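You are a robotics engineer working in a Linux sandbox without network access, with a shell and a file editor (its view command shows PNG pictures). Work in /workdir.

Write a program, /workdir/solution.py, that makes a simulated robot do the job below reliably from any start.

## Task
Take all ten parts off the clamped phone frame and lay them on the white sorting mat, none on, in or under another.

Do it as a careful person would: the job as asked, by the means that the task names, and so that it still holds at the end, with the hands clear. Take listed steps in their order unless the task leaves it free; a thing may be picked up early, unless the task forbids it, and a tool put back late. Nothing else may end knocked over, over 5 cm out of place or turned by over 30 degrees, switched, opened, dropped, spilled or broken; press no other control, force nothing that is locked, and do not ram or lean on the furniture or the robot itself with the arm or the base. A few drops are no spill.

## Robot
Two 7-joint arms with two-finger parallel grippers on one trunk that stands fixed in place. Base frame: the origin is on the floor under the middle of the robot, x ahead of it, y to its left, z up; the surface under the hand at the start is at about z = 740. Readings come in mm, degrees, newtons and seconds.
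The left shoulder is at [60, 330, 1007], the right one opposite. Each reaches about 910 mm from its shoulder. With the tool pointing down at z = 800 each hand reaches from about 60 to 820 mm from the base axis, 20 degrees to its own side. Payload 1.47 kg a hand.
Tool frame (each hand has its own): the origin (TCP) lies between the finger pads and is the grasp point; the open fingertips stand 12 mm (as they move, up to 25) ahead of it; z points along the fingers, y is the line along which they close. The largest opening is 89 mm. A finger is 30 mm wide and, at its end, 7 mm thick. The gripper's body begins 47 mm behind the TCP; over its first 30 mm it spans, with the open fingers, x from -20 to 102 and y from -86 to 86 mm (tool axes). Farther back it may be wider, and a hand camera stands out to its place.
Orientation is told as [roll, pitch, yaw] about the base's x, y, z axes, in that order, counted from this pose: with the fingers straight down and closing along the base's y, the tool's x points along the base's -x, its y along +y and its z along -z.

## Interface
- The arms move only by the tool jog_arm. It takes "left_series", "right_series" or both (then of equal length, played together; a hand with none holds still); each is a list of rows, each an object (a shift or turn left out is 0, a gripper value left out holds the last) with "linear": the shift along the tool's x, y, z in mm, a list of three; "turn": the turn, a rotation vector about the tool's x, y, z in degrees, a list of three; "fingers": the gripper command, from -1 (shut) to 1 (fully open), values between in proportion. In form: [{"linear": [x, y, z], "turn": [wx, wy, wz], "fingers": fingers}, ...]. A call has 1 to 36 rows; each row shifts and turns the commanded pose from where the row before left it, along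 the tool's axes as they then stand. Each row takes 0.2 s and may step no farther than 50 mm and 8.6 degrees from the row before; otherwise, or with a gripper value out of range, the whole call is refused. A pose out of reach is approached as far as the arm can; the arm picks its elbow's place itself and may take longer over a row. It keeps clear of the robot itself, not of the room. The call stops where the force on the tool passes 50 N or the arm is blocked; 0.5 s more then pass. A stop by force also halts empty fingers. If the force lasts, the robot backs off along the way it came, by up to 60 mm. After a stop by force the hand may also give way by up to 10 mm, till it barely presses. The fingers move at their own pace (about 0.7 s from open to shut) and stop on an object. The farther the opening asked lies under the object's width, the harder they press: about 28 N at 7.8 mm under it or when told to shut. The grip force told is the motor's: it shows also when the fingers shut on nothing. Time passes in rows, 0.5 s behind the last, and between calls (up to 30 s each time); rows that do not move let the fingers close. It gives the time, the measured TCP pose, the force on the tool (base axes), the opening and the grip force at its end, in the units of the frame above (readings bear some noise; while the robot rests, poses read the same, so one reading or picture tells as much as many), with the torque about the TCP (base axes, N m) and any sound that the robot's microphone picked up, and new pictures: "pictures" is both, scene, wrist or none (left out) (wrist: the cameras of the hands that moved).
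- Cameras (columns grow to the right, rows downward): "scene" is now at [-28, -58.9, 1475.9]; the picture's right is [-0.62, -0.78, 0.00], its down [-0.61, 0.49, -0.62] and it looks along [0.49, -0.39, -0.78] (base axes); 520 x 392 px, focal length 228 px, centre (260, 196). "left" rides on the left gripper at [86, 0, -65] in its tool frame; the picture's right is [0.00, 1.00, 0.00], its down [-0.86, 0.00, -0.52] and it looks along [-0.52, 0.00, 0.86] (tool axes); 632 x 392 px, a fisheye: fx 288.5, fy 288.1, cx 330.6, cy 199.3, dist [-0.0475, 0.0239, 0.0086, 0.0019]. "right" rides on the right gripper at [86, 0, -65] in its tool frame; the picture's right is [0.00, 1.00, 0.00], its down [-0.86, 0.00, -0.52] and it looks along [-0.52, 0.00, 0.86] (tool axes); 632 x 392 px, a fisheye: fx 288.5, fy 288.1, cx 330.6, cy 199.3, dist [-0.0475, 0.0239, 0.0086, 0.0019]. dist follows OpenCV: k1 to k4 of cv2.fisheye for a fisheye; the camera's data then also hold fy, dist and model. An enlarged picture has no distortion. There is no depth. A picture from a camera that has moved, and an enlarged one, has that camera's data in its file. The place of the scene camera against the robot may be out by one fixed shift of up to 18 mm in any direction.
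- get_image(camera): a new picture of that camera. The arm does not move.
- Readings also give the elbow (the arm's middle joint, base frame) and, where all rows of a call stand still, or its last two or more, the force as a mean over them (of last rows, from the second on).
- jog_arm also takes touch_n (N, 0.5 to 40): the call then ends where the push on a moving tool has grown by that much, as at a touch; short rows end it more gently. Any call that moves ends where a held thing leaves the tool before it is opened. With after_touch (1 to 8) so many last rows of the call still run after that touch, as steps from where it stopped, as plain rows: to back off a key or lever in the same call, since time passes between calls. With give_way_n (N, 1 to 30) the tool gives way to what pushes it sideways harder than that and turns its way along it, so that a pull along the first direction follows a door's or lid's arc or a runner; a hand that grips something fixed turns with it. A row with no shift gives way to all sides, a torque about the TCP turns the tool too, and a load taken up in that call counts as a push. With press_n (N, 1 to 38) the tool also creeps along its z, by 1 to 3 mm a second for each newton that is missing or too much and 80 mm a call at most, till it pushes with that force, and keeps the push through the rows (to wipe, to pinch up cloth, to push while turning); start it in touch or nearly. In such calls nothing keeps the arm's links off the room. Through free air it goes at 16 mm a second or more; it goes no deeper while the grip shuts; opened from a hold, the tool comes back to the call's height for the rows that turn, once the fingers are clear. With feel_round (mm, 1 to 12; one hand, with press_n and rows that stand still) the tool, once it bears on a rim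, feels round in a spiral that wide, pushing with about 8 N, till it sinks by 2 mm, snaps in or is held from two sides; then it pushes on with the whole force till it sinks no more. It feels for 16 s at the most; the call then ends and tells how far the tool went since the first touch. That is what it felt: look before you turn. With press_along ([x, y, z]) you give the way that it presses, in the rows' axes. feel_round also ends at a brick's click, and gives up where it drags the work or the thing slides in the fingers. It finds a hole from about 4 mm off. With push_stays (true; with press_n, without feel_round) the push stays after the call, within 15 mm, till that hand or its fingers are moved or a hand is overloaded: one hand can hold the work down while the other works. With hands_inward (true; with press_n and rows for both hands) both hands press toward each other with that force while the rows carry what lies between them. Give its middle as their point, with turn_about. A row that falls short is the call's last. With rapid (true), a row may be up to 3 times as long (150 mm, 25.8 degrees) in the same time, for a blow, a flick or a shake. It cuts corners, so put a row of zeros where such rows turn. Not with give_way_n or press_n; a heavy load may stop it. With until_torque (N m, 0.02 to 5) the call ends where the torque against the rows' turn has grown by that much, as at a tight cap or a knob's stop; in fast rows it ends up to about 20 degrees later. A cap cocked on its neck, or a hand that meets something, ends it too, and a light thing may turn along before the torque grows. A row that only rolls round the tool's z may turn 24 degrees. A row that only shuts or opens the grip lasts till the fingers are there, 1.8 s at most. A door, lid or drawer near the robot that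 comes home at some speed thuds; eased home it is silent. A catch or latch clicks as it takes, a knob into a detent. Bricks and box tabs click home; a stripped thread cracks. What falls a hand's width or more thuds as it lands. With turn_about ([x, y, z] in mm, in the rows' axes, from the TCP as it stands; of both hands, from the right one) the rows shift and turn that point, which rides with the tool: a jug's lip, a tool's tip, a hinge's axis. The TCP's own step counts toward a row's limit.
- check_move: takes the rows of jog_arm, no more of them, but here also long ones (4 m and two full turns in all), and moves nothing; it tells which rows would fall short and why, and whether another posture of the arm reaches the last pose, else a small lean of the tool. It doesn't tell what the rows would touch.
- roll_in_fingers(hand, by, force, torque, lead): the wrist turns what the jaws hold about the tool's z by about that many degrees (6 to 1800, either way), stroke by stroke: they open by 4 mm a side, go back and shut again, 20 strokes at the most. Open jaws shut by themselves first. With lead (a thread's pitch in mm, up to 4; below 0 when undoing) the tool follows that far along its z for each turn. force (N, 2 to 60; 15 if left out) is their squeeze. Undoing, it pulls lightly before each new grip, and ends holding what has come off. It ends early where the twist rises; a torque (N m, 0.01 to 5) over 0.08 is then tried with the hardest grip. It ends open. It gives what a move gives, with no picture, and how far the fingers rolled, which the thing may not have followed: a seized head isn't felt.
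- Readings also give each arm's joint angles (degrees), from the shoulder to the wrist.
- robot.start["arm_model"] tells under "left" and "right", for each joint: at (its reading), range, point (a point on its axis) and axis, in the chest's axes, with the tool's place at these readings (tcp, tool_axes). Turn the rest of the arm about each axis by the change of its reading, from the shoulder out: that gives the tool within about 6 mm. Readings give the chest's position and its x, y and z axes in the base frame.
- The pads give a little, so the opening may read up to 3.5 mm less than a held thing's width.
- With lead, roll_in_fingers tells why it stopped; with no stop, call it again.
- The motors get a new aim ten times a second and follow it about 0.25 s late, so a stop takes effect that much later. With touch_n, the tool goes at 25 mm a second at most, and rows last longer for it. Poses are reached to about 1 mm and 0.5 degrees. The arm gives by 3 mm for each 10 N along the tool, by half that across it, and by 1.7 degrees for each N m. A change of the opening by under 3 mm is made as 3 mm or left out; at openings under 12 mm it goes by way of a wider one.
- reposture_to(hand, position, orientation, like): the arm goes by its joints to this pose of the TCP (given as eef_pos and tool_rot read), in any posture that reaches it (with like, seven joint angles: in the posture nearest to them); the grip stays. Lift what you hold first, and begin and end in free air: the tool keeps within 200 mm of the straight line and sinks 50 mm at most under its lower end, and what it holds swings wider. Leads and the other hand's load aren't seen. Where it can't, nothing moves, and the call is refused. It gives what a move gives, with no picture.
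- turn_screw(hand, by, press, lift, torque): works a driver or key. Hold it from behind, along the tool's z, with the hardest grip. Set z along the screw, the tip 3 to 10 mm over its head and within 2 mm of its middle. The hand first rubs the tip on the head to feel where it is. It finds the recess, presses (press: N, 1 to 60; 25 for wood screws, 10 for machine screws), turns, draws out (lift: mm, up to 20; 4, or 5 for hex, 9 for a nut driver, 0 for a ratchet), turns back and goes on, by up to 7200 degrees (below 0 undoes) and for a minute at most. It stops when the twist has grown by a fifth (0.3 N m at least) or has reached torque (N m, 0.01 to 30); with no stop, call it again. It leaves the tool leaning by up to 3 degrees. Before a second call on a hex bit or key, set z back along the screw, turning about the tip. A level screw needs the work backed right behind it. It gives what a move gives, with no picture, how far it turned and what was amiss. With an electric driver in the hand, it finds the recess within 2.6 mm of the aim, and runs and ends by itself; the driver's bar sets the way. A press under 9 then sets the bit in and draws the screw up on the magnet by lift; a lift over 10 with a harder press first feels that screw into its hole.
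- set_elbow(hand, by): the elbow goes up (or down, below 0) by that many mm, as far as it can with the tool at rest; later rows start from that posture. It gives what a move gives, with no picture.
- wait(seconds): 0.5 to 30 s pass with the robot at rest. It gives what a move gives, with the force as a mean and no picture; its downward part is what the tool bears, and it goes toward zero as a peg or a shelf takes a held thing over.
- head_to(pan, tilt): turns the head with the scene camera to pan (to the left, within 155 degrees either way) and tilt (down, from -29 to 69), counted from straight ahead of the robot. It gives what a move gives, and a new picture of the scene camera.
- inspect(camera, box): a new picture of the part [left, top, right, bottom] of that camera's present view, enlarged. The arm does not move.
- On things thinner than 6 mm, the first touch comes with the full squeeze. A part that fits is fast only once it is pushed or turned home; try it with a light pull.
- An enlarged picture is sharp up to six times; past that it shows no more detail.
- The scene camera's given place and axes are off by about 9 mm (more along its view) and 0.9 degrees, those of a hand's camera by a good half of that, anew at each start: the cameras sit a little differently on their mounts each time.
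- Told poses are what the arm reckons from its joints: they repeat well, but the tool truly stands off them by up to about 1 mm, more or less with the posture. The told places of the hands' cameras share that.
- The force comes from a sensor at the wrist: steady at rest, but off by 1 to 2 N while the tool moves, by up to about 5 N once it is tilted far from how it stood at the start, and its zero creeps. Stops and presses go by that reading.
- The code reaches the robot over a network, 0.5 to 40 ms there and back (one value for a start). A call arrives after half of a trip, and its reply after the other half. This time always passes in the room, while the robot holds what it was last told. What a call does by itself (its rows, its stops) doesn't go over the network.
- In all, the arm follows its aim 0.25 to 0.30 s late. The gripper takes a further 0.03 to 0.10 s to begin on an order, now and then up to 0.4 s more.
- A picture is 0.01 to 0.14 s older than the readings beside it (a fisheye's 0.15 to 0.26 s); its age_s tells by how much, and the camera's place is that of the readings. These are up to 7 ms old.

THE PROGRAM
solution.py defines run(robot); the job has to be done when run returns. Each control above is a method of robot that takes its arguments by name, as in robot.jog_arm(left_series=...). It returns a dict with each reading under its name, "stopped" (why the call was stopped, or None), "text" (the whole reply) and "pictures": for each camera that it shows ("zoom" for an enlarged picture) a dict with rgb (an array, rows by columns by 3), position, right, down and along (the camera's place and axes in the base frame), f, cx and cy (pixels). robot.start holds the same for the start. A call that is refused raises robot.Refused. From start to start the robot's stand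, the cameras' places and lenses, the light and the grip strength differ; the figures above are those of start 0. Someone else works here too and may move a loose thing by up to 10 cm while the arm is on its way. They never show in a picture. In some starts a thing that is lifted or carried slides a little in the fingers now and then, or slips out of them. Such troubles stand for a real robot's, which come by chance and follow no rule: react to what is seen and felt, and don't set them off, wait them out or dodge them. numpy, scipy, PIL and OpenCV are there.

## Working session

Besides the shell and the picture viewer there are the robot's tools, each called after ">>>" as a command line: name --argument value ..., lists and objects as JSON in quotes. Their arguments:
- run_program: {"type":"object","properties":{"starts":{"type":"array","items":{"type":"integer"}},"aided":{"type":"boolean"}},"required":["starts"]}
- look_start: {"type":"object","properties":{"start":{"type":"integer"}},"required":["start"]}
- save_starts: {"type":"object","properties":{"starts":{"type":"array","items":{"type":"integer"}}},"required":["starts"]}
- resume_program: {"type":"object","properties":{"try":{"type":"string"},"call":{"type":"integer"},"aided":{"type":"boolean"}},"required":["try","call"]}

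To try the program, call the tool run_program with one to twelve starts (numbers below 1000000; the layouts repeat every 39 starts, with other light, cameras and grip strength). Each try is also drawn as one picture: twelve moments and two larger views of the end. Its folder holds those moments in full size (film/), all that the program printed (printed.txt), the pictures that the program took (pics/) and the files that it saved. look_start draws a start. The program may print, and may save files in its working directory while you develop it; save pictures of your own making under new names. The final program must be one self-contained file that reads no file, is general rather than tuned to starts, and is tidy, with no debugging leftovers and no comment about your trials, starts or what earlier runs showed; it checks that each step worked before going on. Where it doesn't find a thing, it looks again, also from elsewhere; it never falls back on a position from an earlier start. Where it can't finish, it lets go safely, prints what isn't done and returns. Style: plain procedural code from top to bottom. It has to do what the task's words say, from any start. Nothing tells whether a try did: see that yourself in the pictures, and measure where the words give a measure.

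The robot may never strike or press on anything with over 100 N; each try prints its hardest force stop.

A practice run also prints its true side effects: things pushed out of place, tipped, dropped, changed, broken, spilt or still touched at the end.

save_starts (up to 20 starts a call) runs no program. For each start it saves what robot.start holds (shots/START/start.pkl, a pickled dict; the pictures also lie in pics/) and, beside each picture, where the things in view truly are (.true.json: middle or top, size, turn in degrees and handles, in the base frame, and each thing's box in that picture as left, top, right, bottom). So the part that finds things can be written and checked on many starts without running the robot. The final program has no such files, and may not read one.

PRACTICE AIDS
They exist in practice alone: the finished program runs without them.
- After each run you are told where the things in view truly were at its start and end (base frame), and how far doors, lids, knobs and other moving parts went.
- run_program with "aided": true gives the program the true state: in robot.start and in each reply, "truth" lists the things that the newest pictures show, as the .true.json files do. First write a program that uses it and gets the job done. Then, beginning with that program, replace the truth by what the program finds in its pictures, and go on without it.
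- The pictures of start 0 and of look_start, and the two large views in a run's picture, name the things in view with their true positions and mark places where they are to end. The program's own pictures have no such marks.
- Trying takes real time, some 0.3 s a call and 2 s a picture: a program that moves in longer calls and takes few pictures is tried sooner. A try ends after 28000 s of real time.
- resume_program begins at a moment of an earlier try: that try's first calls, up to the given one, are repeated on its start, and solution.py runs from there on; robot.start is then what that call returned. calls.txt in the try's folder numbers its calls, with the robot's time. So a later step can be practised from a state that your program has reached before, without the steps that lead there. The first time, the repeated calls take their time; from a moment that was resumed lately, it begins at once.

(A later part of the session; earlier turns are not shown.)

```bash
cd /workdir && cat src/d_vision.py src/f_survey.py
```

```text
# ---------------------------------------------------------------- fitting shapes to pictures

def make_view(picture):
    axes = np.column_stack([picture["right"], picture["down"], picture["along"]])
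    shades = cv2.GaussianBlur(np.log(picture["rgb"].astype(np.float32) + 30), (0, 0), 0.8)
    return {"camera": make_pose(axes, picture["position"]), "shades": shades, "hand": [],
            "focal": np.array([picture["f"], picture.get("fy", picture["f"])]),
            "centre": np.array([picture["cx"], picture["cy"]]), "fisheye": picture.get("dist")}


def project(view, mount, points):
    """Pixels of points; mount is how the camera truly sits against its told place."""
    seen = to_local(view["camera"] @ mount, points)
    if view["fisheye"] is None:
        return view["centre"] + view["focal"] * seen[..., :2] / np.maximum(seen[..., 2:], 1.0)
    angle = np.arccos(unit(seen)[..., 2:])
    bent = angle * np.polyval([*view["fisheye"][::-1], 1.0], angle ** 2)
    return view["centre"] + view["focal"] * unit(seen[..., :2]) * bent


def sample(image, pixels):
    flat = pixels.reshape(-1, 2).astype(np.float32)
    grid = np.resize(flat, (len(flat) // 1024 + 1, 1024, 2))
    values = cv2.remap(image, grid, None, cv2.INTER_LINEAR, borderMode=cv2.BORDER_REPLICATE)
    return values.reshape(grid.shape[0] * 1024, -1)[:len(flat)].reshape(*pixels.shape[:-1], values[0, 0].size)


def in_picture(view, pixels):
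    return np.all((pixels > 3) & (pixels < np.array(view["shades"].shape[1::-1]) - 4), axis=-1)


def crossing(piece, starts, rays, shrink=0.0):
    """Where along each ray it enters and leaves a block."""
    rate = rays @ piece["normals"].T + 1e-9
    share = (piece["offsets"] - shrink - starts @ piece["normals"].T) / rate
    return np.where(rate < 0, share, -np.inf).max(-1), np.where(rate > 0, share, np.inf).min(-1)


def hidden(things, eye, points):
    """Which points have one of the things between them and the eye."""
    covered = np.zeros(len(points), bool)
    for thing in things:
        starts = to_local(thing["pose"], points)
        for piece in thing["blocks"]:
            if piece["solid"]:
                enter, leave = crossing(piece, starts, to_local(thing["pose"], eye) - starts, 0.05)
                covered |= enter.clip(0) < leave.clip(None, 1)
    return covered


def find_edges(view, mount, points, directions, reach):
    """For each point, the way across its edge, the likeliest edge pixel that way, and its weight."""
    pixels = project(view, mount, points)
    along = unit(project(view, mount, points + directions) - pixels)
    across = along[:, ::-1] * [1, -1]
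    steps = np.arange(-reach - 2, reach + 2.5)
    line = pixels[:, None] + steps[:, None] * across[:, None]
    profile = sum(sample(view["shades"], line + side * along[:, None]) for side in (-1.5, 0, 1.5)) / 3
    slope = np.linalg.norm(profile[:, 2:] - profile[:, :-2], axis=2)
    before, middle, after = slope[:, :-2], slope[:, 1:-1], slope[:, 2:]
    offset = steps[2:-2] + np.clip(0.5 * (after - before) / np.maximum(2 * middle - before - after, 1e-6), -0.5, 0.5)
    merit = (middle >= before) * (middle > after) * np.exp(-(offset / reach) ** 2) / (1 + (0.15 / (middle + 1e-6)) ** 2)
    best = np.arange(len(points)), merit.argmax(1)
    return across, pixels + offset[best][:, None] * across, merit[best]


def fit_edges(views, mount, group, others, freedom, reaches, mount_freedom=(0,) * 6):
    """Move a group of things as one, and the camera on its mount, till their edges lie on those in the views.

    The freedoms are the likely errors of shift and turn; reaches are the pixels searched, round by round.
    Gives the group's motion, the mount, and the share of the edges that the views bear out.
    """
    spread = np.r_[freedom, mount_freedom].astype(float)
    free = np.flatnonzero(spread)
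    pivot = middle_of(group[0])
    points = np.vstack([to_world(thing["pose"], thing["points"]) for thing in group])
    directions = np.vstack([thing["directions"] @ thing["pose"][:3, :3].T for thing in group])
    seen = [in_picture(view, project(view, mount, points))
            & ~hidden([*group, *others, *view["hand"]], (view["camera"] @ mount)[:3, 3], points) for view in views]

    def state(change):
        return nudge(change[:6], pivot), nudge(change[6:], np.zeros(3)) @ mount

    def misses(change):
        motion, eye = state(change)
        return np.concatenate([np.sum((project(view, eye, to_world(motion, points[keep])) - edge) * across, axis=1)
                               for view, keep, (across, edge, _) in zip(views, seen, found)])

    change = np.zeros(12)
    for reach in reaches:
        motion, eye = state(change)
        found = [find_edges(view, eye, to_world(motion, points[keep]), directions[keep] @ motion[:3, :3].T, reach)
                 for view, keep in zip(views, seen)]
        merit = np.concatenate([weight for _, _, weight in found])
        miss = misses(change)
        slopes = np.column_stack([(misses(change + 0.1 * np.eye(12)[k]) - miss) / 0.1 for k in free])
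        step = np.zeros(len(free))
        for width in (1.0, 0.6, 0.4, 0.4):
            weights = merit / (1 + ((miss + slopes @ step) / (width * reach)) ** 2) ** 2 / reach ** 2
            step = -np.linalg.solve(slopes.T * weights @ slopes + np.diag(spread[free] ** -2),
                                    slopes.T @ (weights * miss) + change[free] / spread[free] ** 2)
        change[free] += step
    return *state(change), np.sum(merit * np.exp(-(misses(change) / 1.5) ** 2)) / max(len(merit), 20)


def level_grid(centre, radius, step):
    """Points of a level square round the centre; columns run along x, rows along y."""
    ticks = np.arange(-int(radius / step), int(radius / step) + 1) * step
    return np.asarray(centre, float) + np.stack([*np.meshgrid(ticks, ticks), np.zeros((len(ticks),) * 2)], -1)


def find_sheet(view, mount, sheet, tint, centre, radius):
    """The patch on the bench that stands out in a tint and is most like the sheet: its pose and the likeness."""
    step, size = 4.0, np.ptp(sheet["box"], axis=0)[:2]
    grid = level_grid(centre, radius, step)
    pixels = project(view, mount, grid)
    shown = in_picture(view, pixels)
    strength = sample(view["shades"], pixels) @ tint
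    best = None, 0.0
    low, high = np.percentile(strength[shown], [40, 99.9]) if shown.any() else (0, 0)
    for level in high - (high - low) * np.linspace(0.05, 1, 50) ** 2:
        patches = cv2.morphologyEx(((strength > level) & shown).astype(np.uint8), cv2.MORPH_OPEN, np.ones((3, 3)))
        for contour in cv2.findContours(patches, cv2.RETR_EXTERNAL, cv2.CHAIN_APPROX_SIMPLE)[0]:
            middle, sides, angle = cv2.minAreaRect(contour)
            ratios = np.sort(sides)[::-1] * step / size + 1e-6
            likeness = cv2.contourArea(contour) / max(np.prod(sides), 1) * np.prod(np.minimum(ratios, 1 / ratios))
            if likeness > best[1]:
                best = make_pose(spin(angle + 90 * (sides[1] > sides[0])), grid[0, 0] + step * np.r_[middle, 0]), likeness
    return best


def edge_field(view, mount, grid):
    """How strongly, and which way, the view's edges run when it is laid on a level plane."""
    pixels = project(view, mount, grid)
    down, right = np.gradient(sample(view["shades"], pixels), axis=(0, 1))
    xx, yy, xy = (np.sum(product, axis=2) for product in (right * right, down * down, right * down))
    faint = 0.04 * max(grid[0, 1, 0] - grid[0, 0, 0], 0.7)
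    field = np.dstack([xx - yy, 2 * xy]) * (in_picture(view, pixels) / (xx + yy + faint ** 2))[..., None]
    return cv2.GaussianBlur(field.astype(np.float32), (0, 0), 0.8)


def match_from_above(field, grid, group, pivot, lowest):
    """Places on the grid, best first, where the group's upper edges match the field: score, place and turn of the pivot."""
    step = grid[0, 1, 0] - grid[0, 0, 0]
    points = np.vstack([to_world(thing["pose"], thing["points"]) for thing in group])
    directions = np.vstack([thing["directions"] @ thing["pose"][:3, :3].T for thing in group])
    upper = (points[:, 2] > lowest) & (np.abs(directions[:, 2]) < 0.5) & ~hidden(group, pivot + 1e4 * UP, points)
    offsets = (points[upper] - pivot) * [1, 1, 0] / step
    size = int(np.linalg.norm(offsets, axis=1).max()) + 1
    field = np.pad(field, ((size, size), (size, size), (0, 0)))
    best, yaws = np.zeros((2, *grid.shape[:2]), np.float32)
    for yaw in range(0, 360, 3 if size > 20 else 10):
        columns, rows = (offsets @ spin(yaw).T + size).round().astype(int).T[:2]
        doubled = 2 * np.radians(heading(directions[upper].T) + yaw + 90)
        template = np.zeros((2 * size + 1, 2 * size + 1, 2), np.float32)
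        template[rows, columns] = np.c_[np.cos(doubled), np.sin(doubled)]
        score = cv2.matchTemplate(field, template, cv2.TM_CCORR) / len(offsets)
        yaws[score > best] = yaw
        best = np.maximum(best, score)
    peaks = np.argwhere((best > 0.02) & (best == cv2.dilate(best, np.ones((15, 15)))))
    return sorted(((best[k], grid[k], yaws[k]) for k in map(tuple, peaks)), key=lambda peak: -peak[0])[:4]


# ---------------------------------------------------------------- looking round

ON_BENCH = np.array([1, 1, 0, 0, 0, 0.5])
BLUE_TINT, WHITE_TINT = [-1, 0, 1], [1, 1, 1]


def fingers_now(job):
    return make_thing("fingers", finger_blocks(job["opening"]), 50, job["tool"])


def look(job, point, radius):
    """An enlarged picture, from the right hand, of what lies within the radius of a point."""
    lens = dict(job["lens"], camera=job["tool"] @ job["camera_on_tool"])
    pixels = project(lens, job["mount"], point + radius * spin(0)[0] @ turn(np.outer(range(0, 360, 30), UP)))
    low = pixels.min(0).clip([110, 0], [480, 320])
    high = pixels.max(0).clip(low + 70, [550, 390])
    picture = job["robot"].inspect(camera="right", box=[int(edge) for edge in (*low, *high)])["pictures"]["zoom"]
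    return dict(make_view(picture), hand=[fingers_now(job)])


def look_widely(job):
    return dict(make_view(job["robot"].get_image(camera="right")["pictures"]["right"]), hand=[fingers_now(job)])


def hover_over(job, point, height, yaw):
    """Aim the open hand at a point from a height, turned by yaw from outward, and leaning no more than it must."""
    out = outward(job, point)
    poses = [above_things(job, backed(make_pose(tool_axes(heading(out) + yaw, lean * np.cross(out, UP)), point), height))
             for lean in (0, 8, -8, 16, -16, 24, 32, 40)]
    travel(job, min(poses, key=lambda pose: max(arm_strain(job, pose[:3, :3], pose[:3, 3])[0], 0.4)), FULL_OPENING)


def look_over(job, points):
    """A picture of the stretch of bench round each point, from high above it."""
    views = []
    for point in points:
        hover_over(job, point, 200, 180)
        views.append(dict(look(job, point, 175), aim=point))
    return views


def frame_group(job):
    return [job["frame"], *(part for part in job["parts"] if part["place"] == "seat")]


def moved(things, motion):
    return [dict(thing, pose=motion @ thing["pose"]) for thing in things]


def shift_frame(job, motion):
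    for thing in (*frame_group(job), job["brackets"]):
        thing["pose"] = motion @ thing["pose"]


def refit(job, view, group, others, spread):
    """The motion that lays a group, which may have been shifted by the spread, on a view, and the support for it."""
    fits = []
    for shift in (np.zeros(3), *(spread * spin(angle)[:, 0] for angle in range(0, 360, 60))):
        guess = make_pose(np.eye(3), shift)
        motion, _, support = fit_edges([view], job["mount"], moved(group, guess), others, 2 * ON_BENCH, (10, 6, 4, 3, 2))
        fits.append((motion @ guess, support))
    return max(fits, key=lambda fit: fit[1])


def find_board(job):
    """Spot the blue work board with the head camera, turning the head if need be."""
    picture = job["robot"].start["pictures"]["scene"]
    for pan, tilt in ((-35, 50), (5, 45), (45, 45), (-70, 45), (0, 65)):
        pose, likeness = find_sheet(make_view(picture), np.eye(4), job["board"], BLUE_TINT, [400, 0, BENCH_Z], 700)
        if likeness > 0.45:
            job["board"]["pose"] = pose
            return True
        picture = job["robot"].head_to(pan=pan, tilt=tilt)["pictures"]["scene"]
    return False


def spot_frame(job, view, radius):
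    """The motion that best lays the frame on a view, and the support for it.

    Till the camera is calibrated, the frame may seem to lie higher or lower than it does.
    """
    freedom = [5, 5, 0, 0, 0, 3] if job["calibrated"] else [5, 5, 5, 1, 1, 3]
    pivot = to_world(job["frame"]["pose"], [0, 0, 25])
    matches = []
    for rise in (0,) if job["calibrated"] else range(-18, 19, 6):
        grid = level_grid(pivot + rise * UP, radius + 90, 1.5)
        matches += match_from_above(edge_field(view, job["mount"], grid), grid, frame_group(job), pivot, pivot[2] - 3)
    fits = [(np.eye(4), 0.0)]
    for (_, place, yaw), flip in product(sorted(matches, key=lambda match: -match[0])[:3], (0, 180)):
        guess = nudge(np.r_[place - pivot, 0, 0, yaw + flip], pivot)
        motion, _, support = fit_edges([view], job["mount"], moved(frame_group(job), guess), [], freedom, (6, 4, 3, 2))
        fits.append((motion @ guess, support - 1e-4 * abs(heading((motion @ guess)[:, 0]))))
    return max(fits, key=lambda fit: fit[1])


def find_frame(job):
    """Search for the clamped frame round where it was last thought to be, from several sides if need be."""
    centre = job["frame"]["pose"][:3, 3]
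    for yaw, height in ((180, 170), (100, 190), (260, 190), (180, 240)):
        hover_over(job, centre + 25 * UP, height, yaw)
        motion, support = spot_frame(job, look(job, centre + 25 * UP, 200), 130)
        if support > 0.3:
            shift_frame(job, nudge([*(to_world(motion, centre) - centre)[:2], 0, 0, 0, heading(motion[:, 0])], centre))
            return True
    return False


def find_sheet_by_hand(job, sheet, tint, view):
    """Look for a sheet near the frame in a view from the hand, and note its place; tells whether it is there."""
    pose, likeness = find_sheet(view, job["mount"], sheet, tint, job["frame"]["pose"][:3, 3], 520)
    if likeness < 0.8:
        return False
    options = [dict(sheet, pose=pose @ make_pose(spin(angle), 0)) for angle in (0, 90)]
    fits = [fit_edges([view], job["mount"], [option], [job["frame"]], 8 * ON_BENCH, (6, 4, 3, 2)) for option in options]
    best = np.argmax([support for _, _, support in fits])
    sheet["pose"] = fits[best][0] @ options[best]["pose"]
    return True


def find_mat(job):
    """Find the white mat, and where the board now lies, from high over the frame and then over the bench beside it."""
    for along in (0, 280, -280):
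        point = to_world(job["frame"]["pose"], [along, 0, 0])
        hover_over(job, point, 230, 180)
        view = look_widely(job)
        find_sheet_by_hand(job, job["board"], BLUE_TINT, view)
        if (find_sheet_by_hand(job, job["mat"], WHITE_TINT, view)
                or find_sheet_by_hand(job, job["mat"], WHITE_TINT, look(job, point, 260))):
            job["lookouts"] = [job["mat"]["pose"][:3, 3], to_world(job["frame"]["pose"], [0, 0, 20])]
            return True
    return False


def calibrate(job, height):
    """Work out how the hand camera sits, from pictures of the frame from four sides."""
    centre = job["frame"]["pose"][:3, 3]
    marks = outline_of(job["frame"])[::10]
    views, seen = [], []
    for yaw, along in ((90, -45), (150, 45), (210, -45), (270, 45)):
        hover_over(job, to_world(job["frame"]["pose"], [along, 0, 25]), height, yaw)
        views.append(look(job, centre + 20 * UP, 120))
        seen.append(project(views[-1], job["mount"], to_world(spot_frame(job, views[-1], 25)[0], marks)))

    def misses(change):
        motion, mount = nudge(change[:6] * ON_BENCH, centre), nudge(change[6:], np.zeros(3))
        return np.r_[change, np.ravel([project(view, mount, to_world(motion, marks)) for view in views] - np.array(seen))]

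    rough = least_squares(misses, np.zeros(12), loss="soft_l1").x
    shift_frame(job, nudge(rough[:6] * ON_BENCH, centre))
    motion, mount, support = fit_edges(views, nudge(rough[6:], np.zeros(3)), frame_group(job), [], 10 * ON_BENCH,
                                       (8, 6, 4, 3, 2, 2), [6, 6, 6, 0.8, 0.8, 0.8])
    if support > 0.45:
        shift_frame(job, motion)
        job.update(mount=mount, calibrated=True)
    return job["calibrated"]


def centre_camera_on_fingers(job):
    """Take out the camera's last sideways error, which the two fingers show best."""
    set_opening(job, 25)
    job["robot"].wait(seconds=0.5)
    tip, half = tip_length(job["opening"]), job["opening"] / 2
    blocks = [block(-width, width, *sorted(way * (half + np.array(span))), tip - 15, tip - back)
              for way in (-1, 1) for width, span, back in ((15, (0, 2), 2.5), (15.5, (2, FINGER_THICKNESS), 1.5))]
    view = dict(look(job, to_world(job["tool"], [0, 0, tip]), 35), hand=[])
    fingers = make_thing("fingers", blocks, 1, job["tool"])
    _, mount, support = fit_edges([view], job["mount"], [fingers], [], np.zeros(6), (10, 6, 4, 3), [1, 0.5, 0, 0, 0, 0])
    if support > 0.1:
        job["mount"] = shifted(job["mount"], [mount[0, 3] - job["mount"][0, 3], 0, 0])
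```

```bash
cd /workdir && cat src/e_plan.py; cat dev/build.sh dev/tail.py dev/x_drop.py dev/t_fresh.py
```

```text
# ---------------------------------------------------------------- planning a grip and a spot on the mat

HAND_CORNERS = np.array([[x, y, -47.0] for x, y in ((102, 45), (102, -45), (-20, 86), (-20, -86), (30, 86), (30, -86))])
AWAY = np.r_[np.arange(0.25, 14, 0.5), np.arange(15, 45, 2.0)]
SLACKS = {0.6: 0.0, 1.2: 1.6, 2.0: 2.4, 3.0: 2.8}


def other_parts(job, part):
    return [other for other in job["parts"] if other is not part and other["place"] != "lost"]


def surroundings(job, part):
    return [job["bench"], job["board"], job["frame"], job["brackets"], *other_parts(job, part)]


def lies_on(upper, lower):
    return hidden([lower], middle_of(lower) - 1e4 * UP, to_world(upper["pose"], upper["points"]) - 1.5 * UP).any()


def fingertips(opening):
    reach = opening / 2 + FINGER_THICKNESS
    return np.array([[x, y, tip_length(opening)] for x in (-15, 0, 15) for y in (-reach, reach)])


def depth_map(things, frame, xs, ys):
    """How far along the frame's z the first surface lies, for rows of y and columns of x."""
    depth = np.full((len(ys), len(xs)), 99.0)
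    grid = np.stack([*np.meshgrid(xs, ys), 0 * depth], -1)
    for thing in things:
        pose = np.linalg.inv(frame) @ thing["pose"]
        for piece in (piece for piece in thing["blocks"] if piece["solid"]):
            corners = to_world(pose, np.vstack([piece["top"], piece["bottom"]]))
            low, high = corners.min(0), corners.max(0)
            window = np.ix_((ys > low[1]) & (ys < high[1]), (xs > low[0]) & (xs < high[0]))
            if depth[window].size:
                enter, leave = crossing(piece, to_local(pose, grid[window]), pose[2, :3])
                depth[window] = np.minimum(depth[window], np.where(enter < leave, enter, 99.0))
    return depth


def height_map(things, grid):
    top = make_pose(np.diag([1.0, 1.0, -1.0]), (BENCH_Z + 80) * UP)
    return (top[2, 3] - depth_map(things, top, grid[0, :, 0], grid[:, 0, 1])).astype(np.float32)


def hull_points(part):
    """Points on the part's solid blocks, counted from its middle."""
    points = []
    for piece in (piece for piece in part["blocks"] if piece["solid"]):
        middle = piece["box"].mean(0)
        low, high = middle + (piece["box"] - middle) * [[0.72 if piece["corner"] else 1] * 2 + [1]]
        points += product(*(np.linspace(a, b, int((b - a) / 7) + 2) for a, b in zip(low, high)))
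    return np.array(points) - part["box"].mean(0)


def resting_heights(hull, axes, middles, heights, grid):
    """How high the middles lie when the part, so turned, is let down on what is there."""
    offsets = hull.astype(np.float32) @ axes.transpose(0, 2, 1).astype(np.float32)
    cells = ((middles[:, None, :2] + offsets[..., :2] - grid[0, 0, :2]) / (grid[0, 1, 0] - grid[0, 0, 0])).round()
    return (sample(heights, cells)[..., 0] - offsets[..., 2]).max(1)


def free_depth(depth, start, end):
    """How deep the tips can go at each x, where the fingers sweep from start to end off the part's two sides."""
    into_round = np.maximum(start - AWAY, AWAY - end).clip(-TIP_ROUNDING, 0) + TIP_ROUNDING
    recess = TIP_ROUNDING - np.sqrt(TIP_ROUNDING ** 2 - into_round ** 2)
    recess = np.where(AWAY > end, 15 + 0.8 * (AWAY - end - 7).clip(0), np.where(AWAY < start, 99, recess))
    return minimum_filter1d((depth + np.tile(recess, 2)[:, None]).min(0), 61)


def side_faces(part, axis, way):
    """Points round the faces that a pad may press on one side of the part; film is left out."""
    faces = []
    for piece in part["blocks"]:
        box = piece["box"].copy()
        if np.ptp(box[:, 2]) > 1 and abs(box[way, axis] - part["box"][way, axis]) < 0.6:
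            box[:, :2] += np.array([[1], [-1]]) * piece["corner"] * (0.3 if axis == 2 else 1.0)
            box[:, axis] = piece["box"][way, axis]
            ticks = [np.linspace(low, high, int(2 * (high - low)) + 1) for low, high in box.T]
            grid = np.stack(np.meshgrid(*ticks), -1).reshape(-1, 3)
            faces.append(grid[np.isclose(grid[:, None], box).any(1).sum(1) > 1])
    return np.vstack(faces)


def resting_pose(part):
    """The part's pose, turned level about its middle."""
    axes = part["pose"][:3, :3]
    upper = axes[:, np.abs(axes[2]).argmax()]
    tilt = unit(np.cross(upper * np.sign(upper[2]), UP)) * np.degrees(np.arccos(min(abs(upper[2]), 1)))
    return nudge(np.r_[0, 0, 0, tilt], middle_of(part)) @ part["pose"]


def best_grip(part, things, axes, faces, lean):
    """The best place for fingers held in these axes: the tool's pose, its slack and merit, or None.

    The rounded tips ride over a low side; leaning fingers bite it better, with their corners.
    """
    frame = make_pose(axes, middle_of(part))
    sides = sorted((to_local(frame, face) for face in faces), key=lambda side: side[:, 1].mean())
    near, far = sides[0][:, 1].min(), sides[1][:, 1].max()
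    span = np.abs(np.vstack(sides)[:, 0]).max()
    xs = np.arange(-span - 31, span + 31, 0.5)
    depth = depth_map(things, frame, xs, np.r_[near - AWAY, far + AWAY])
    between = [np.abs(side[:, 0] - xs[:, None]) < 15 for side in sides]
    shoulder = np.max([np.where(inside, side[:, 2], 99).min(1) for inside, side in zip(between, sides)], axis=0)
    underside = outline_of(part)[:, 2].min() - frame[2, 3]
    best = None
    for slack, bonus in SLACKS.items():
        limit = free_depth(depth, 0, FINGER_THICKNESS + 2 * slack)
        bears = (free_depth(depth, slack, FINGER_THICKNESS + slack) < limit + 0.4) & (limit < shoulder + 5.5)
        tip = np.where(bears, limit, np.minimum(limit - 0.5, shoulder + 5))
        pressed = [inside & (side[:, 2] < tip[:, None] - TIP_ROUNDING) for inside, side in zip(between, sides)]
        offsets = [np.linalg.norm((side @ axes.T)[:, :2] - (side[:, 1:2] * axes[:2, 1]), axis=1) for side in sides]
        lever = np.max([np.where(touch, offset, 99).min(1) for touch, offset in zip(pressed, offsets)], axis=0)
        patch = np.min([touch.sum(1) for touch in pressed], axis=0) / 2
        hang = underside - (xs * axes[2, 0] - 15 * abs(axes[2, 0]) + tip * axes[2, 2])
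        overlap = tip - shoulder
        bite = overlap + 0.04 * min(abs(lean), 20) - 0.4
        merit = (bonus + np.interp(bite, [2.1, 2.5, 3, 4.5], [-5, -1, 1, 1.8]) + 0.1 * np.minimum(patch, 10)
                 - 0.4 * np.sqrt((lever - np.min(offsets[0])).clip(0)) - 0.4 * (hang - 1).clip(0) - 0.01 * np.abs(xs))
        merit = minimum_filter1d(np.where((bite > 2.1) & (np.abs(xs) < span + 15), merit, -99), 7)
        k = merit.argmax()
        if merit[k] > (best["merit"] if best else -99) and far - near + 2 * slack < FULL_OPENING - 2:
            origin = to_world(frame, [xs[k], (near + far) / 2, tip[k] - tip_length(far - near)])
            best = {"tool": make_pose(axes, origin), "width": far - near, "slack": slack, "bears": bears[k],
                    "overlap": overlap[k], "merit": merit[k]}
    return best


def hand_cost(job, axes, origins):
    """What it costs to hold the hand there: infinite out of reach, or where its body would come too low."""
    strain = arm_strain(job, axes, origins)
    lowest = np.atleast_2d(origins)[:, 2] + (HAND_CORNERS @ axes[2]).min()
    return np.where((strain < 1) & (lowest > job["bench"]["pose"][2, 3] + 36), 2 * strain ** 2, np.inf)


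def possible_grips(job, part):
    """Grips on the part as it lies, the best for each closing line, lean and camera side."""
    things = surroundings(job, part)
    grips = {}
    for twist in (0, 30, 60) if part["blocks"][0]["corner"] else (0,):
        turned = dict(part, pose=part["pose"] @ make_pose(spin(twist), 0))
        own = turned["pose"][:3, :3]
        upright = np.abs(own[2]).argmax()
        down = -own[:, upright] * np.sign(own[2, upright])
        for axis in (axis for axis in range(3) if axis != upright and np.ptp(part["box"][:, axis]) < 80):
            faces = [to_world(turned["pose"], side_faces(part, axis, way)) for way in (0, 1)]
            square = np.column_stack([np.cross(own[:, axis], down), own[:, axis], down])
            for lean, roll in product((0, 8, -8, 15, -15, 22, -22, 30, -30, 40, -40), (0, 2.5, -2.5, 4.5, -4.5)):
                axes = square @ turn([roll, 0, 0]) @ turn([0, lean, 0])
                rough = middle_of(part) - 24 * axes[:, 2] + 6 * UP
                flips = [flip for flip in (0, 180) if np.isfinite(hand_cost(job, axes @ spin(flip), rough)[0])]
                grip = best_grip(turned, things, axes, faces, lean) if flips else None
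                for flip in flips if grip else ():
                    tool = grip["tool"] @ make_pose(spin(flip), 0)
                    kind = twist, axis, lean
                    merit = (grip["merit"] - hand_cost(job, tool[:3, :3], tool[:3, 3])[0] - 0.02 * abs(lean)
                             - 0.1 * abs(roll) - 1.5 * part["failed"].count(kind))
                    if merit > grips.get((kind, flip), {"merit": -99})["merit"]:
                        grips[kind, flip] = dict(grip, kind=kind, merit=merit, hold=np.linalg.inv(part["pose"]) @ tool)
    return sorted(grips.values(), key=lambda grip: -grip["merit"])


def room_on_mat(job, part):
    """A map of the mat, a pixel to the millimetre, of the distances to the other parts and to the mat's border."""
    half = job["mat"]["box"][1, :2]
    free = np.ones((2 * half[::-1]).astype(int), np.uint8)
    for other in other_parts(job, part):
        corners = to_local(job["mat"]["pose"], outline_of(other))[:, :2] + half
        cv2.fillConvexPoly(free, cv2.convexHull(corners.round().astype(np.int32)), 0)
    x, y = np.meshgrid(*(length - np.abs(np.arange(2 * length) - length) for length in half))
    return np.dstack([cv2.distanceTransform(free, cv2.DIST_L2, 5).clip(0, 99), np.minimum(x, y) - 1]).astype(np.float32)


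def best_spot(job, part, grip, room):
    """Where to lay the part so held: its pose on the mat and the cost, which is infinite without room."""
    mat, middle, level = job["mat"], middle_of(part), resting_pose(part)
    spots = to_world(mat["pose"], level_grid([0, 0, 0], 120, 8).reshape(-1, 3))
    square = heading(mat["pose"][:, 0]) - heading(level[:, np.abs(level[2, :3]).argmin()])
    shape = np.vstack([part["corners"], part["points"][::8]])
    tips = to_world(grip["hold"], fingertips(grip["width"] + 8))
    distance = np.linalg.norm(spots - job["frame"]["pose"][:3, 3], axis=1)
    outwards = np.cross(outward(job, mat["pose"][:3, 3]), UP)
    best = None, np.inf
    for yaw, tilt in product(range(0, 360, 45), (0, 8, 16, 24)):
        pose = shifted(nudge(np.r_[0, 0, 0, tilt * outwards], middle) @ nudge([0, 0, 0, 0, 0, square + yaw], middle)
                       @ level, -middle)
        body, fingers, tool = to_world(pose, shape), to_world(pose, tips), pose @ grip["hold"]
        places = spots - min(body[:, 2].min(), fingers[:, 2].min()) * UP
        cost = hand_cost(job, tool[:3, :3], places + tool[:3, 3] + 8 * UP)
        if np.isinf(cost).all():
            continue
        (gap, border), (finger_gap, _) = (
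            sample(room, to_local(mat["pose"], spots[:, None] + points)[..., :2] + mat["box"][1, :2]).min(1).T
            for points in (body, fingers))
        fall = places[0, 2] - spots[0, 2] - np.abs(level[2, :3]) @ np.ptp(part["box"], axis=0) / 2
        cost += (0.3 * fall + 0.04 * tilt + 0.3 * (yaw % 90 > 0) + 0.08 * (24 - gap).clip(0)
                 + 0.08 * (24 - border).clip(0) + 0.05 * (12 - finger_gap).clip(0) - 0.003 * distance)
        cost[(gap < 9) | (border < 10) | (finger_gap < 5)] = np.inf
        if cost.min() < best[1]:
            best = shifted(pose, places[cost.argmin()]), cost.min()
    return best


def plan_transfer(job, part):
    """The best grip together with its spot on the mat, or None."""
    room = room_on_mat(job, part)
    best = None
    for grip in possible_grips(job, part)[:20]:
        if best is None or grip["merit"] + 1.3 > best["merit"]:
            spot, cost = best_spot(job, part, grip, room)
            if grip["merit"] - cost > (best["merit"] if best else -99):
                best = dict(grip, spot=spot, merit=grip["merit"] - cost)
    return best


def plan_slide(job, part):
    """Where to put the shut fingertips on a hemmed-in part and which way to slide it, or None."""
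    middle, hull = middle_of(part), hull_points(part)
    grid = level_grid(middle, 100, 1.0)
    heights = height_map(surroundings(job, part), grid)
    crowding = cv2.GaussianBlur((heights - outline_of(part)[:, 2].min()).clip(0), (0, 0), 12)
    top = np.r_[middle[:2], outline_of(part)[:, 2].max()]
    best = None, np.inf
    for yaw, flip in product(range(0, 360, 15), (0, 180)):
        way = spin(yaw)[:, 0]
        path = middle + np.outer(np.arange(4, 26, 2), way)
        rise = resting_heights(hull, np.tile(part["pose"][:3, :3], (len(path), 1, 1)), path, heights, grid).max() - middle[2]
        axes = tool_axes(yaw + flip, 22 * np.cross(UP, way))
        tool = make_pose(axes, top - axes @ [13 * np.sign(way @ axes[:, 0]), 0, tip_length(0)])
        cost = (3 * max(rise, 0.5) + sample(crowding, (path[-1:] - grid[0, 0])[:, :2])[0, 0]
                + hand_cost(job, axes, [tool[:3, 3], tool[:3, 3] + 24 * way]).max() + 2 * part["failed"].count(yaw // 45))
        if cost < best[1]:
            best = {"tool": tool, "shift": 24 * way, "kind": yaw // 45}, cost
    return best[0]
#!/bin/sh
# dev build: sh dev/build.sh [extra tail]; final build: sh dev/build.sh final
cd /workdir
if [ "$1" = final ]; then cat src/*.py > solution.py; else cat src/*.py dev/tail.py $1 > solution.py; fi
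python -m py_compile solution.py && wc -l solution.py


# ---- dev logging (not part of the final program)
import time as _time, pickle as _pickle, traceback as _tb
np.set_printoptions(precision=2, suppress=True, linewidth=200)
_L = {'f': None, 't0': _time.time(), 'views': [], 'job': None, 'ev': []}
def _log(*a):
    if _L['f'] is None: _L['f'] = open('log.txt', 'w')
    print('%5.0f' % (_time.time() - _L['t0']), *a, file=_L['f'], flush=True)
def _snapshot(job):
    return {k: ([{a: (list(b) if isinstance(b, list) else b.copy() if a == 'pose' else b) for a, b in p.items() if a != 'before'} for p in v] if k == 'parts' else dict(v) if k in ('frame', 'board', 'mat', 'bench', 'brackets') else v)
            for k, v in job.items() if k not in ('robot', 'reading', 'lens', 'overview', 'first overview')}
def _wrap(name, after):
    if name not in globals(): return
    f = globals()[name]
    def g(*a, **k):
        r = f(*a, **k); after(r, *a, **k); return r
    globals()[name] = g
def _loc(job, p): return to_local(job['frame']['pose'], p)
def _follow(r, job, path, **k):
    R = job['reading']; tips = to_world(job['tool'], fingertips(job['opening']))
    _log('   jog t%.0f n%d' % (R['t'], len(path)), ' '.join('%s%.1f' % (a[0], b) for a, b in k.items()), 'tcp', _loc(job, job['tool'][:3, 3]), 'miss', to_local(job['tool'], path[-1][:3, 3]), 'low %.1f w%.1f g%.0f' % (_loc(job, tips)[:, 2].min(), job['opening'], R['right_grip_force']), 'F', R['right_force'], 'q', np.round(R['right_joint angles']).astype(int), 'el', int(R['right_elbow'][2]), (r or '')[:70].replace('stopped in row','STOP').replace('(right hand): the ',''))
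_wrap('follow', _follow)
_wrap('set_opening', lambda r, job, w: _log('   open', round(w, 1), '->', job['opening'], 'grip', job['reading']['right_grip_force'], 'F', job['reading']['right_force'], 'tcp', _loc(job, job['tool'][:3, 3])))
def _fit(r, views, mount, group, *a):
    c = middle_of(group[0])
    if not _L.get('quiet'): _log('   fit', group[0]['name'], len(group), 'd', to_world(r[0], c) - c, turn_vector(r[0][:3, :3]), 'mount', r[1][:3, 3], turn_vector(r[1][:3, :3]), 's%.2f' % r[2])
_wrap('fit_edges', _fit)
_wrap('find_sheet', lambda r, v, m, sheet, *a: _log('   sheet', sheet['name'], None if r[0] is None else r[0][:3, 3], round(r[1], 2)))
def _view(r, job, *a):
    _L['views'].append({'view': {k: v for k, v in r.items() if isinstance(v, (list, type(None))) or np.size(v) < 100}, 'rgb': cv2.imencode('.png', np.round(np.exp(r['shades']) - 30).clip(0, 255).astype('u1'))[1], 'job': _snapshot(job)})
    r['index'] = len(_L['views']) - 1
    _log('   view', len(_L['views']) - 1)
_wrap('look', _view); _wrap('look_widely', _view)
def _plan(r, job, *a):
    if r:
        p, g = r; tool = p['pose'] @ g['hold']
        _log('PLAN', p['name'], p['place'], 'm%.1f ov%.1f slack%.1f bears%d w%.1f' % (g['merit'], g['overlap'], g['slack'], g['bears'], g['width']), g['kind'], 'y', job['frame']['pose'][:3, :3].T @ tool[:3, 1], 'tcp', _loc(job, tool[:3, 3]), 'spot', _loc(job, g['spot'][:3, 3]))
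_wrap('next_transfer', _plan)
_wrap('plan_slide', lambda r, job, part: (_log('SLIDE', part['name'], r and job['frame']['pose'][:3, :3].T @ r['shift']), _L['ev'].append('slide')))
_wrap('unwind_shoulder', lambda r, job: (_log('UNWIND', job['reading']['right_joint angles']), _L['ev'].append('unwind')))
_refit = refit
def refit(job, view, group, *a):
    _L['quiet'] = True; r = _refit(job, view, group, *a); _L['quiet'] = False
    c = middle_of(group[0])
    _log('   refit', group[0]['name'], len(group), 'd', (job['frame']['pose'][:3, :3].T @ (to_world(r[0], c) - c))[:2], '%.1f' % heading(r[0][:, 0]), 's%.2f' % r[1]); return r
for _n in ('aim_at', 'lower_fingers', 'take_hold', 'carry', 'locate'):
    def _res(r, job, part, *a, _n=_n, **k):
        _log(' ', _n, part['name'], r)
        if not r or _n == 'locate': _L['ev'].append('%s:%s%s' % (_n, part['name'][:5], '' if not r else '+'))
    _wrap(_n, _res)
_fit_part = fit_part
def fit_part(job, part, views, place):
    _L['quiet'] = True; r = _fit_part(job, part, views, place); _L['quiet'] = False
    q = dict(part, pose=r[0])
    _log('  FIT', part['name'], 'score %.2f' % place['score'], 'merit %.2f%+.2f' % (r[1], credit(job, q)), 'at', _loc(job, middle_of(q)).round(1), 'up', r[0][2, :3], 'yaw %.0f' % heading(job['frame']['pose'][:3, :3].T @ r[0][:3, 0]), 'v', views[0]['index'])
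    _L.setdefault('fits', []).append(dict(name=part['name'], views=[v['index'] for v in views], place=place, pose=r[0], merit=r[1], before=[v['index'] for v in part['before']], after=[v['index'] for v in job['overview']]))
    return r
_wrap('check_parts', lambda r, job: _log('  STATE', ' '.join('%s:%s' % (p['name'][:4], p['place']) for p in job['parts'])))
def _verdict(robot):
    T = robot.get_image(camera='right').get('truth') or []
    T = {t['name']: t for t in (T['things'] if isinstance(T, dict) else T)}
    _log('TRUTH', T)
    mat = T.pop('white sorting mat', None)
    if not mat: return print('no truth')
    P = make_pose(spin(mat['yaw']), mat.get('centre', mat.get('top')))
    L = {n: to_local(P, t['centre']) for n, t in T.items() if 'frame' not in n and 'work board' not in n}
    print('TRUE', len(L), 'seen; off:', [n for n, q in L.items() if np.abs(q[:2]).max() > 125 or abs(q[2]) > 7])
_run = run
def run(robot):
    _L.update(f=None, t0=_time.time(), views=[], ev=[], fits=[])
    try:
        _run(robot)
        if 'truth' in robot.start: _verdict(robot)
    except Exception:
        _log(_tb.format_exc()); raise
    finally:
        _pickle.dump(_L['views'], open('views.pkl', 'wb')); _pickle.dump(_L['fits'], open('fits.pkl', 'wb'))
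        print(' '.join(_L['ev']), '%.0fs' % (_time.time() - _L['t0']))


# ---- dev: let go of parts in mid-carry, to practise finding them again
_carry = carry
_RNG = {}
def carry(job, part, grip):
    rng = _RNG.setdefault(id(job), np.random.default_rng(int(job['lens']['shades'].sum() * 10) % 99999))
    if part.get('drops', 0) >= 1: return _carry(job, part, grip)
    part['drops'] = part.get('drops', 0) + 1
    goal = grip["spot"] @ grip["hold"]; start = part['pose'] @ grip['hold']
    height = job["bench"]["pose"][2, 3] + 40 + 0.05 * np.ptp(part["box"], axis=0).max()
    move(job, shifted(start, max(height - outline_of(part)[:, 2].min(), 12) * UP), 8)
    path = path_to(job, shifted(goal, (height - 740) * UP), 16, True)
    us = np.array([_loc(job, (p @ np.linalg.inv(grip['hold']))[:3, 3])[0] for p in path])
    k = int(np.abs(us - rng.uniform(us[0], us[-1] - 20)).argmin())
    k = max(min(k, len(path) - 3), 0)
    poses, rows = [job['command']], []
    for g in path[:k + 3]:
        lin = np.round(to_local(poses[-1], g[:3, 3]), 1); ang = np.round(turn_vector(poses[-1][:3, :3].T @ g[:3, :3]), 1)
        rows.append({'linear': lin.tolist(), 'turn': ang.tolist()}); poses.append(poses[-1] @ make_pose(turn(ang), lin))
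    rows[k]['fingers'] = finger_command(grip['width'] + 12)
    note_reply(job, job['robot'].jog_arm(right_series=rows)); job['command'] = job['tool']
    _log('  LET GO', part['name'], 'u %.0f' % us[k])
    return False
import sys; sys.path.insert(0,'/workdir/dev')
from showviews import *
for run in sys.argv[1:]:
    F=pickle.load(open('/workdir/runs/%s/fits.pkl'%run,'rb'))
    if not F: continue
    V=pickle.load(open('/workdir/runs/%s/views.pkl'%run,'rb'))
    get=lambda i: dict({'fisheye':None},**V[i]['view'])|{'shades':np.log(cv2.imdecode(V[i]['rgb'],1).astype(np.float32)+30)}
    for f in F[:20]:
        job=dict(V[f['views'][0]]['job']); part=[p for p in job['parts'] if p['name']==f['name']][0]
        pose,mer=fit_part(job,part,[get(i) for i in f['views']],f['place'])
        a,b=(to_local(job['frame']['pose'],middle_of(dict(part,pose=q))) for q in (f['pose'],pose))
        print(run,f['name'][:6].replace(' ','_'),f['views'][0],'%.2f %.2f'%(f['merit'],mer),'%.1f'%np.linalg.norm(a-b),a.round(),flush=True)
```

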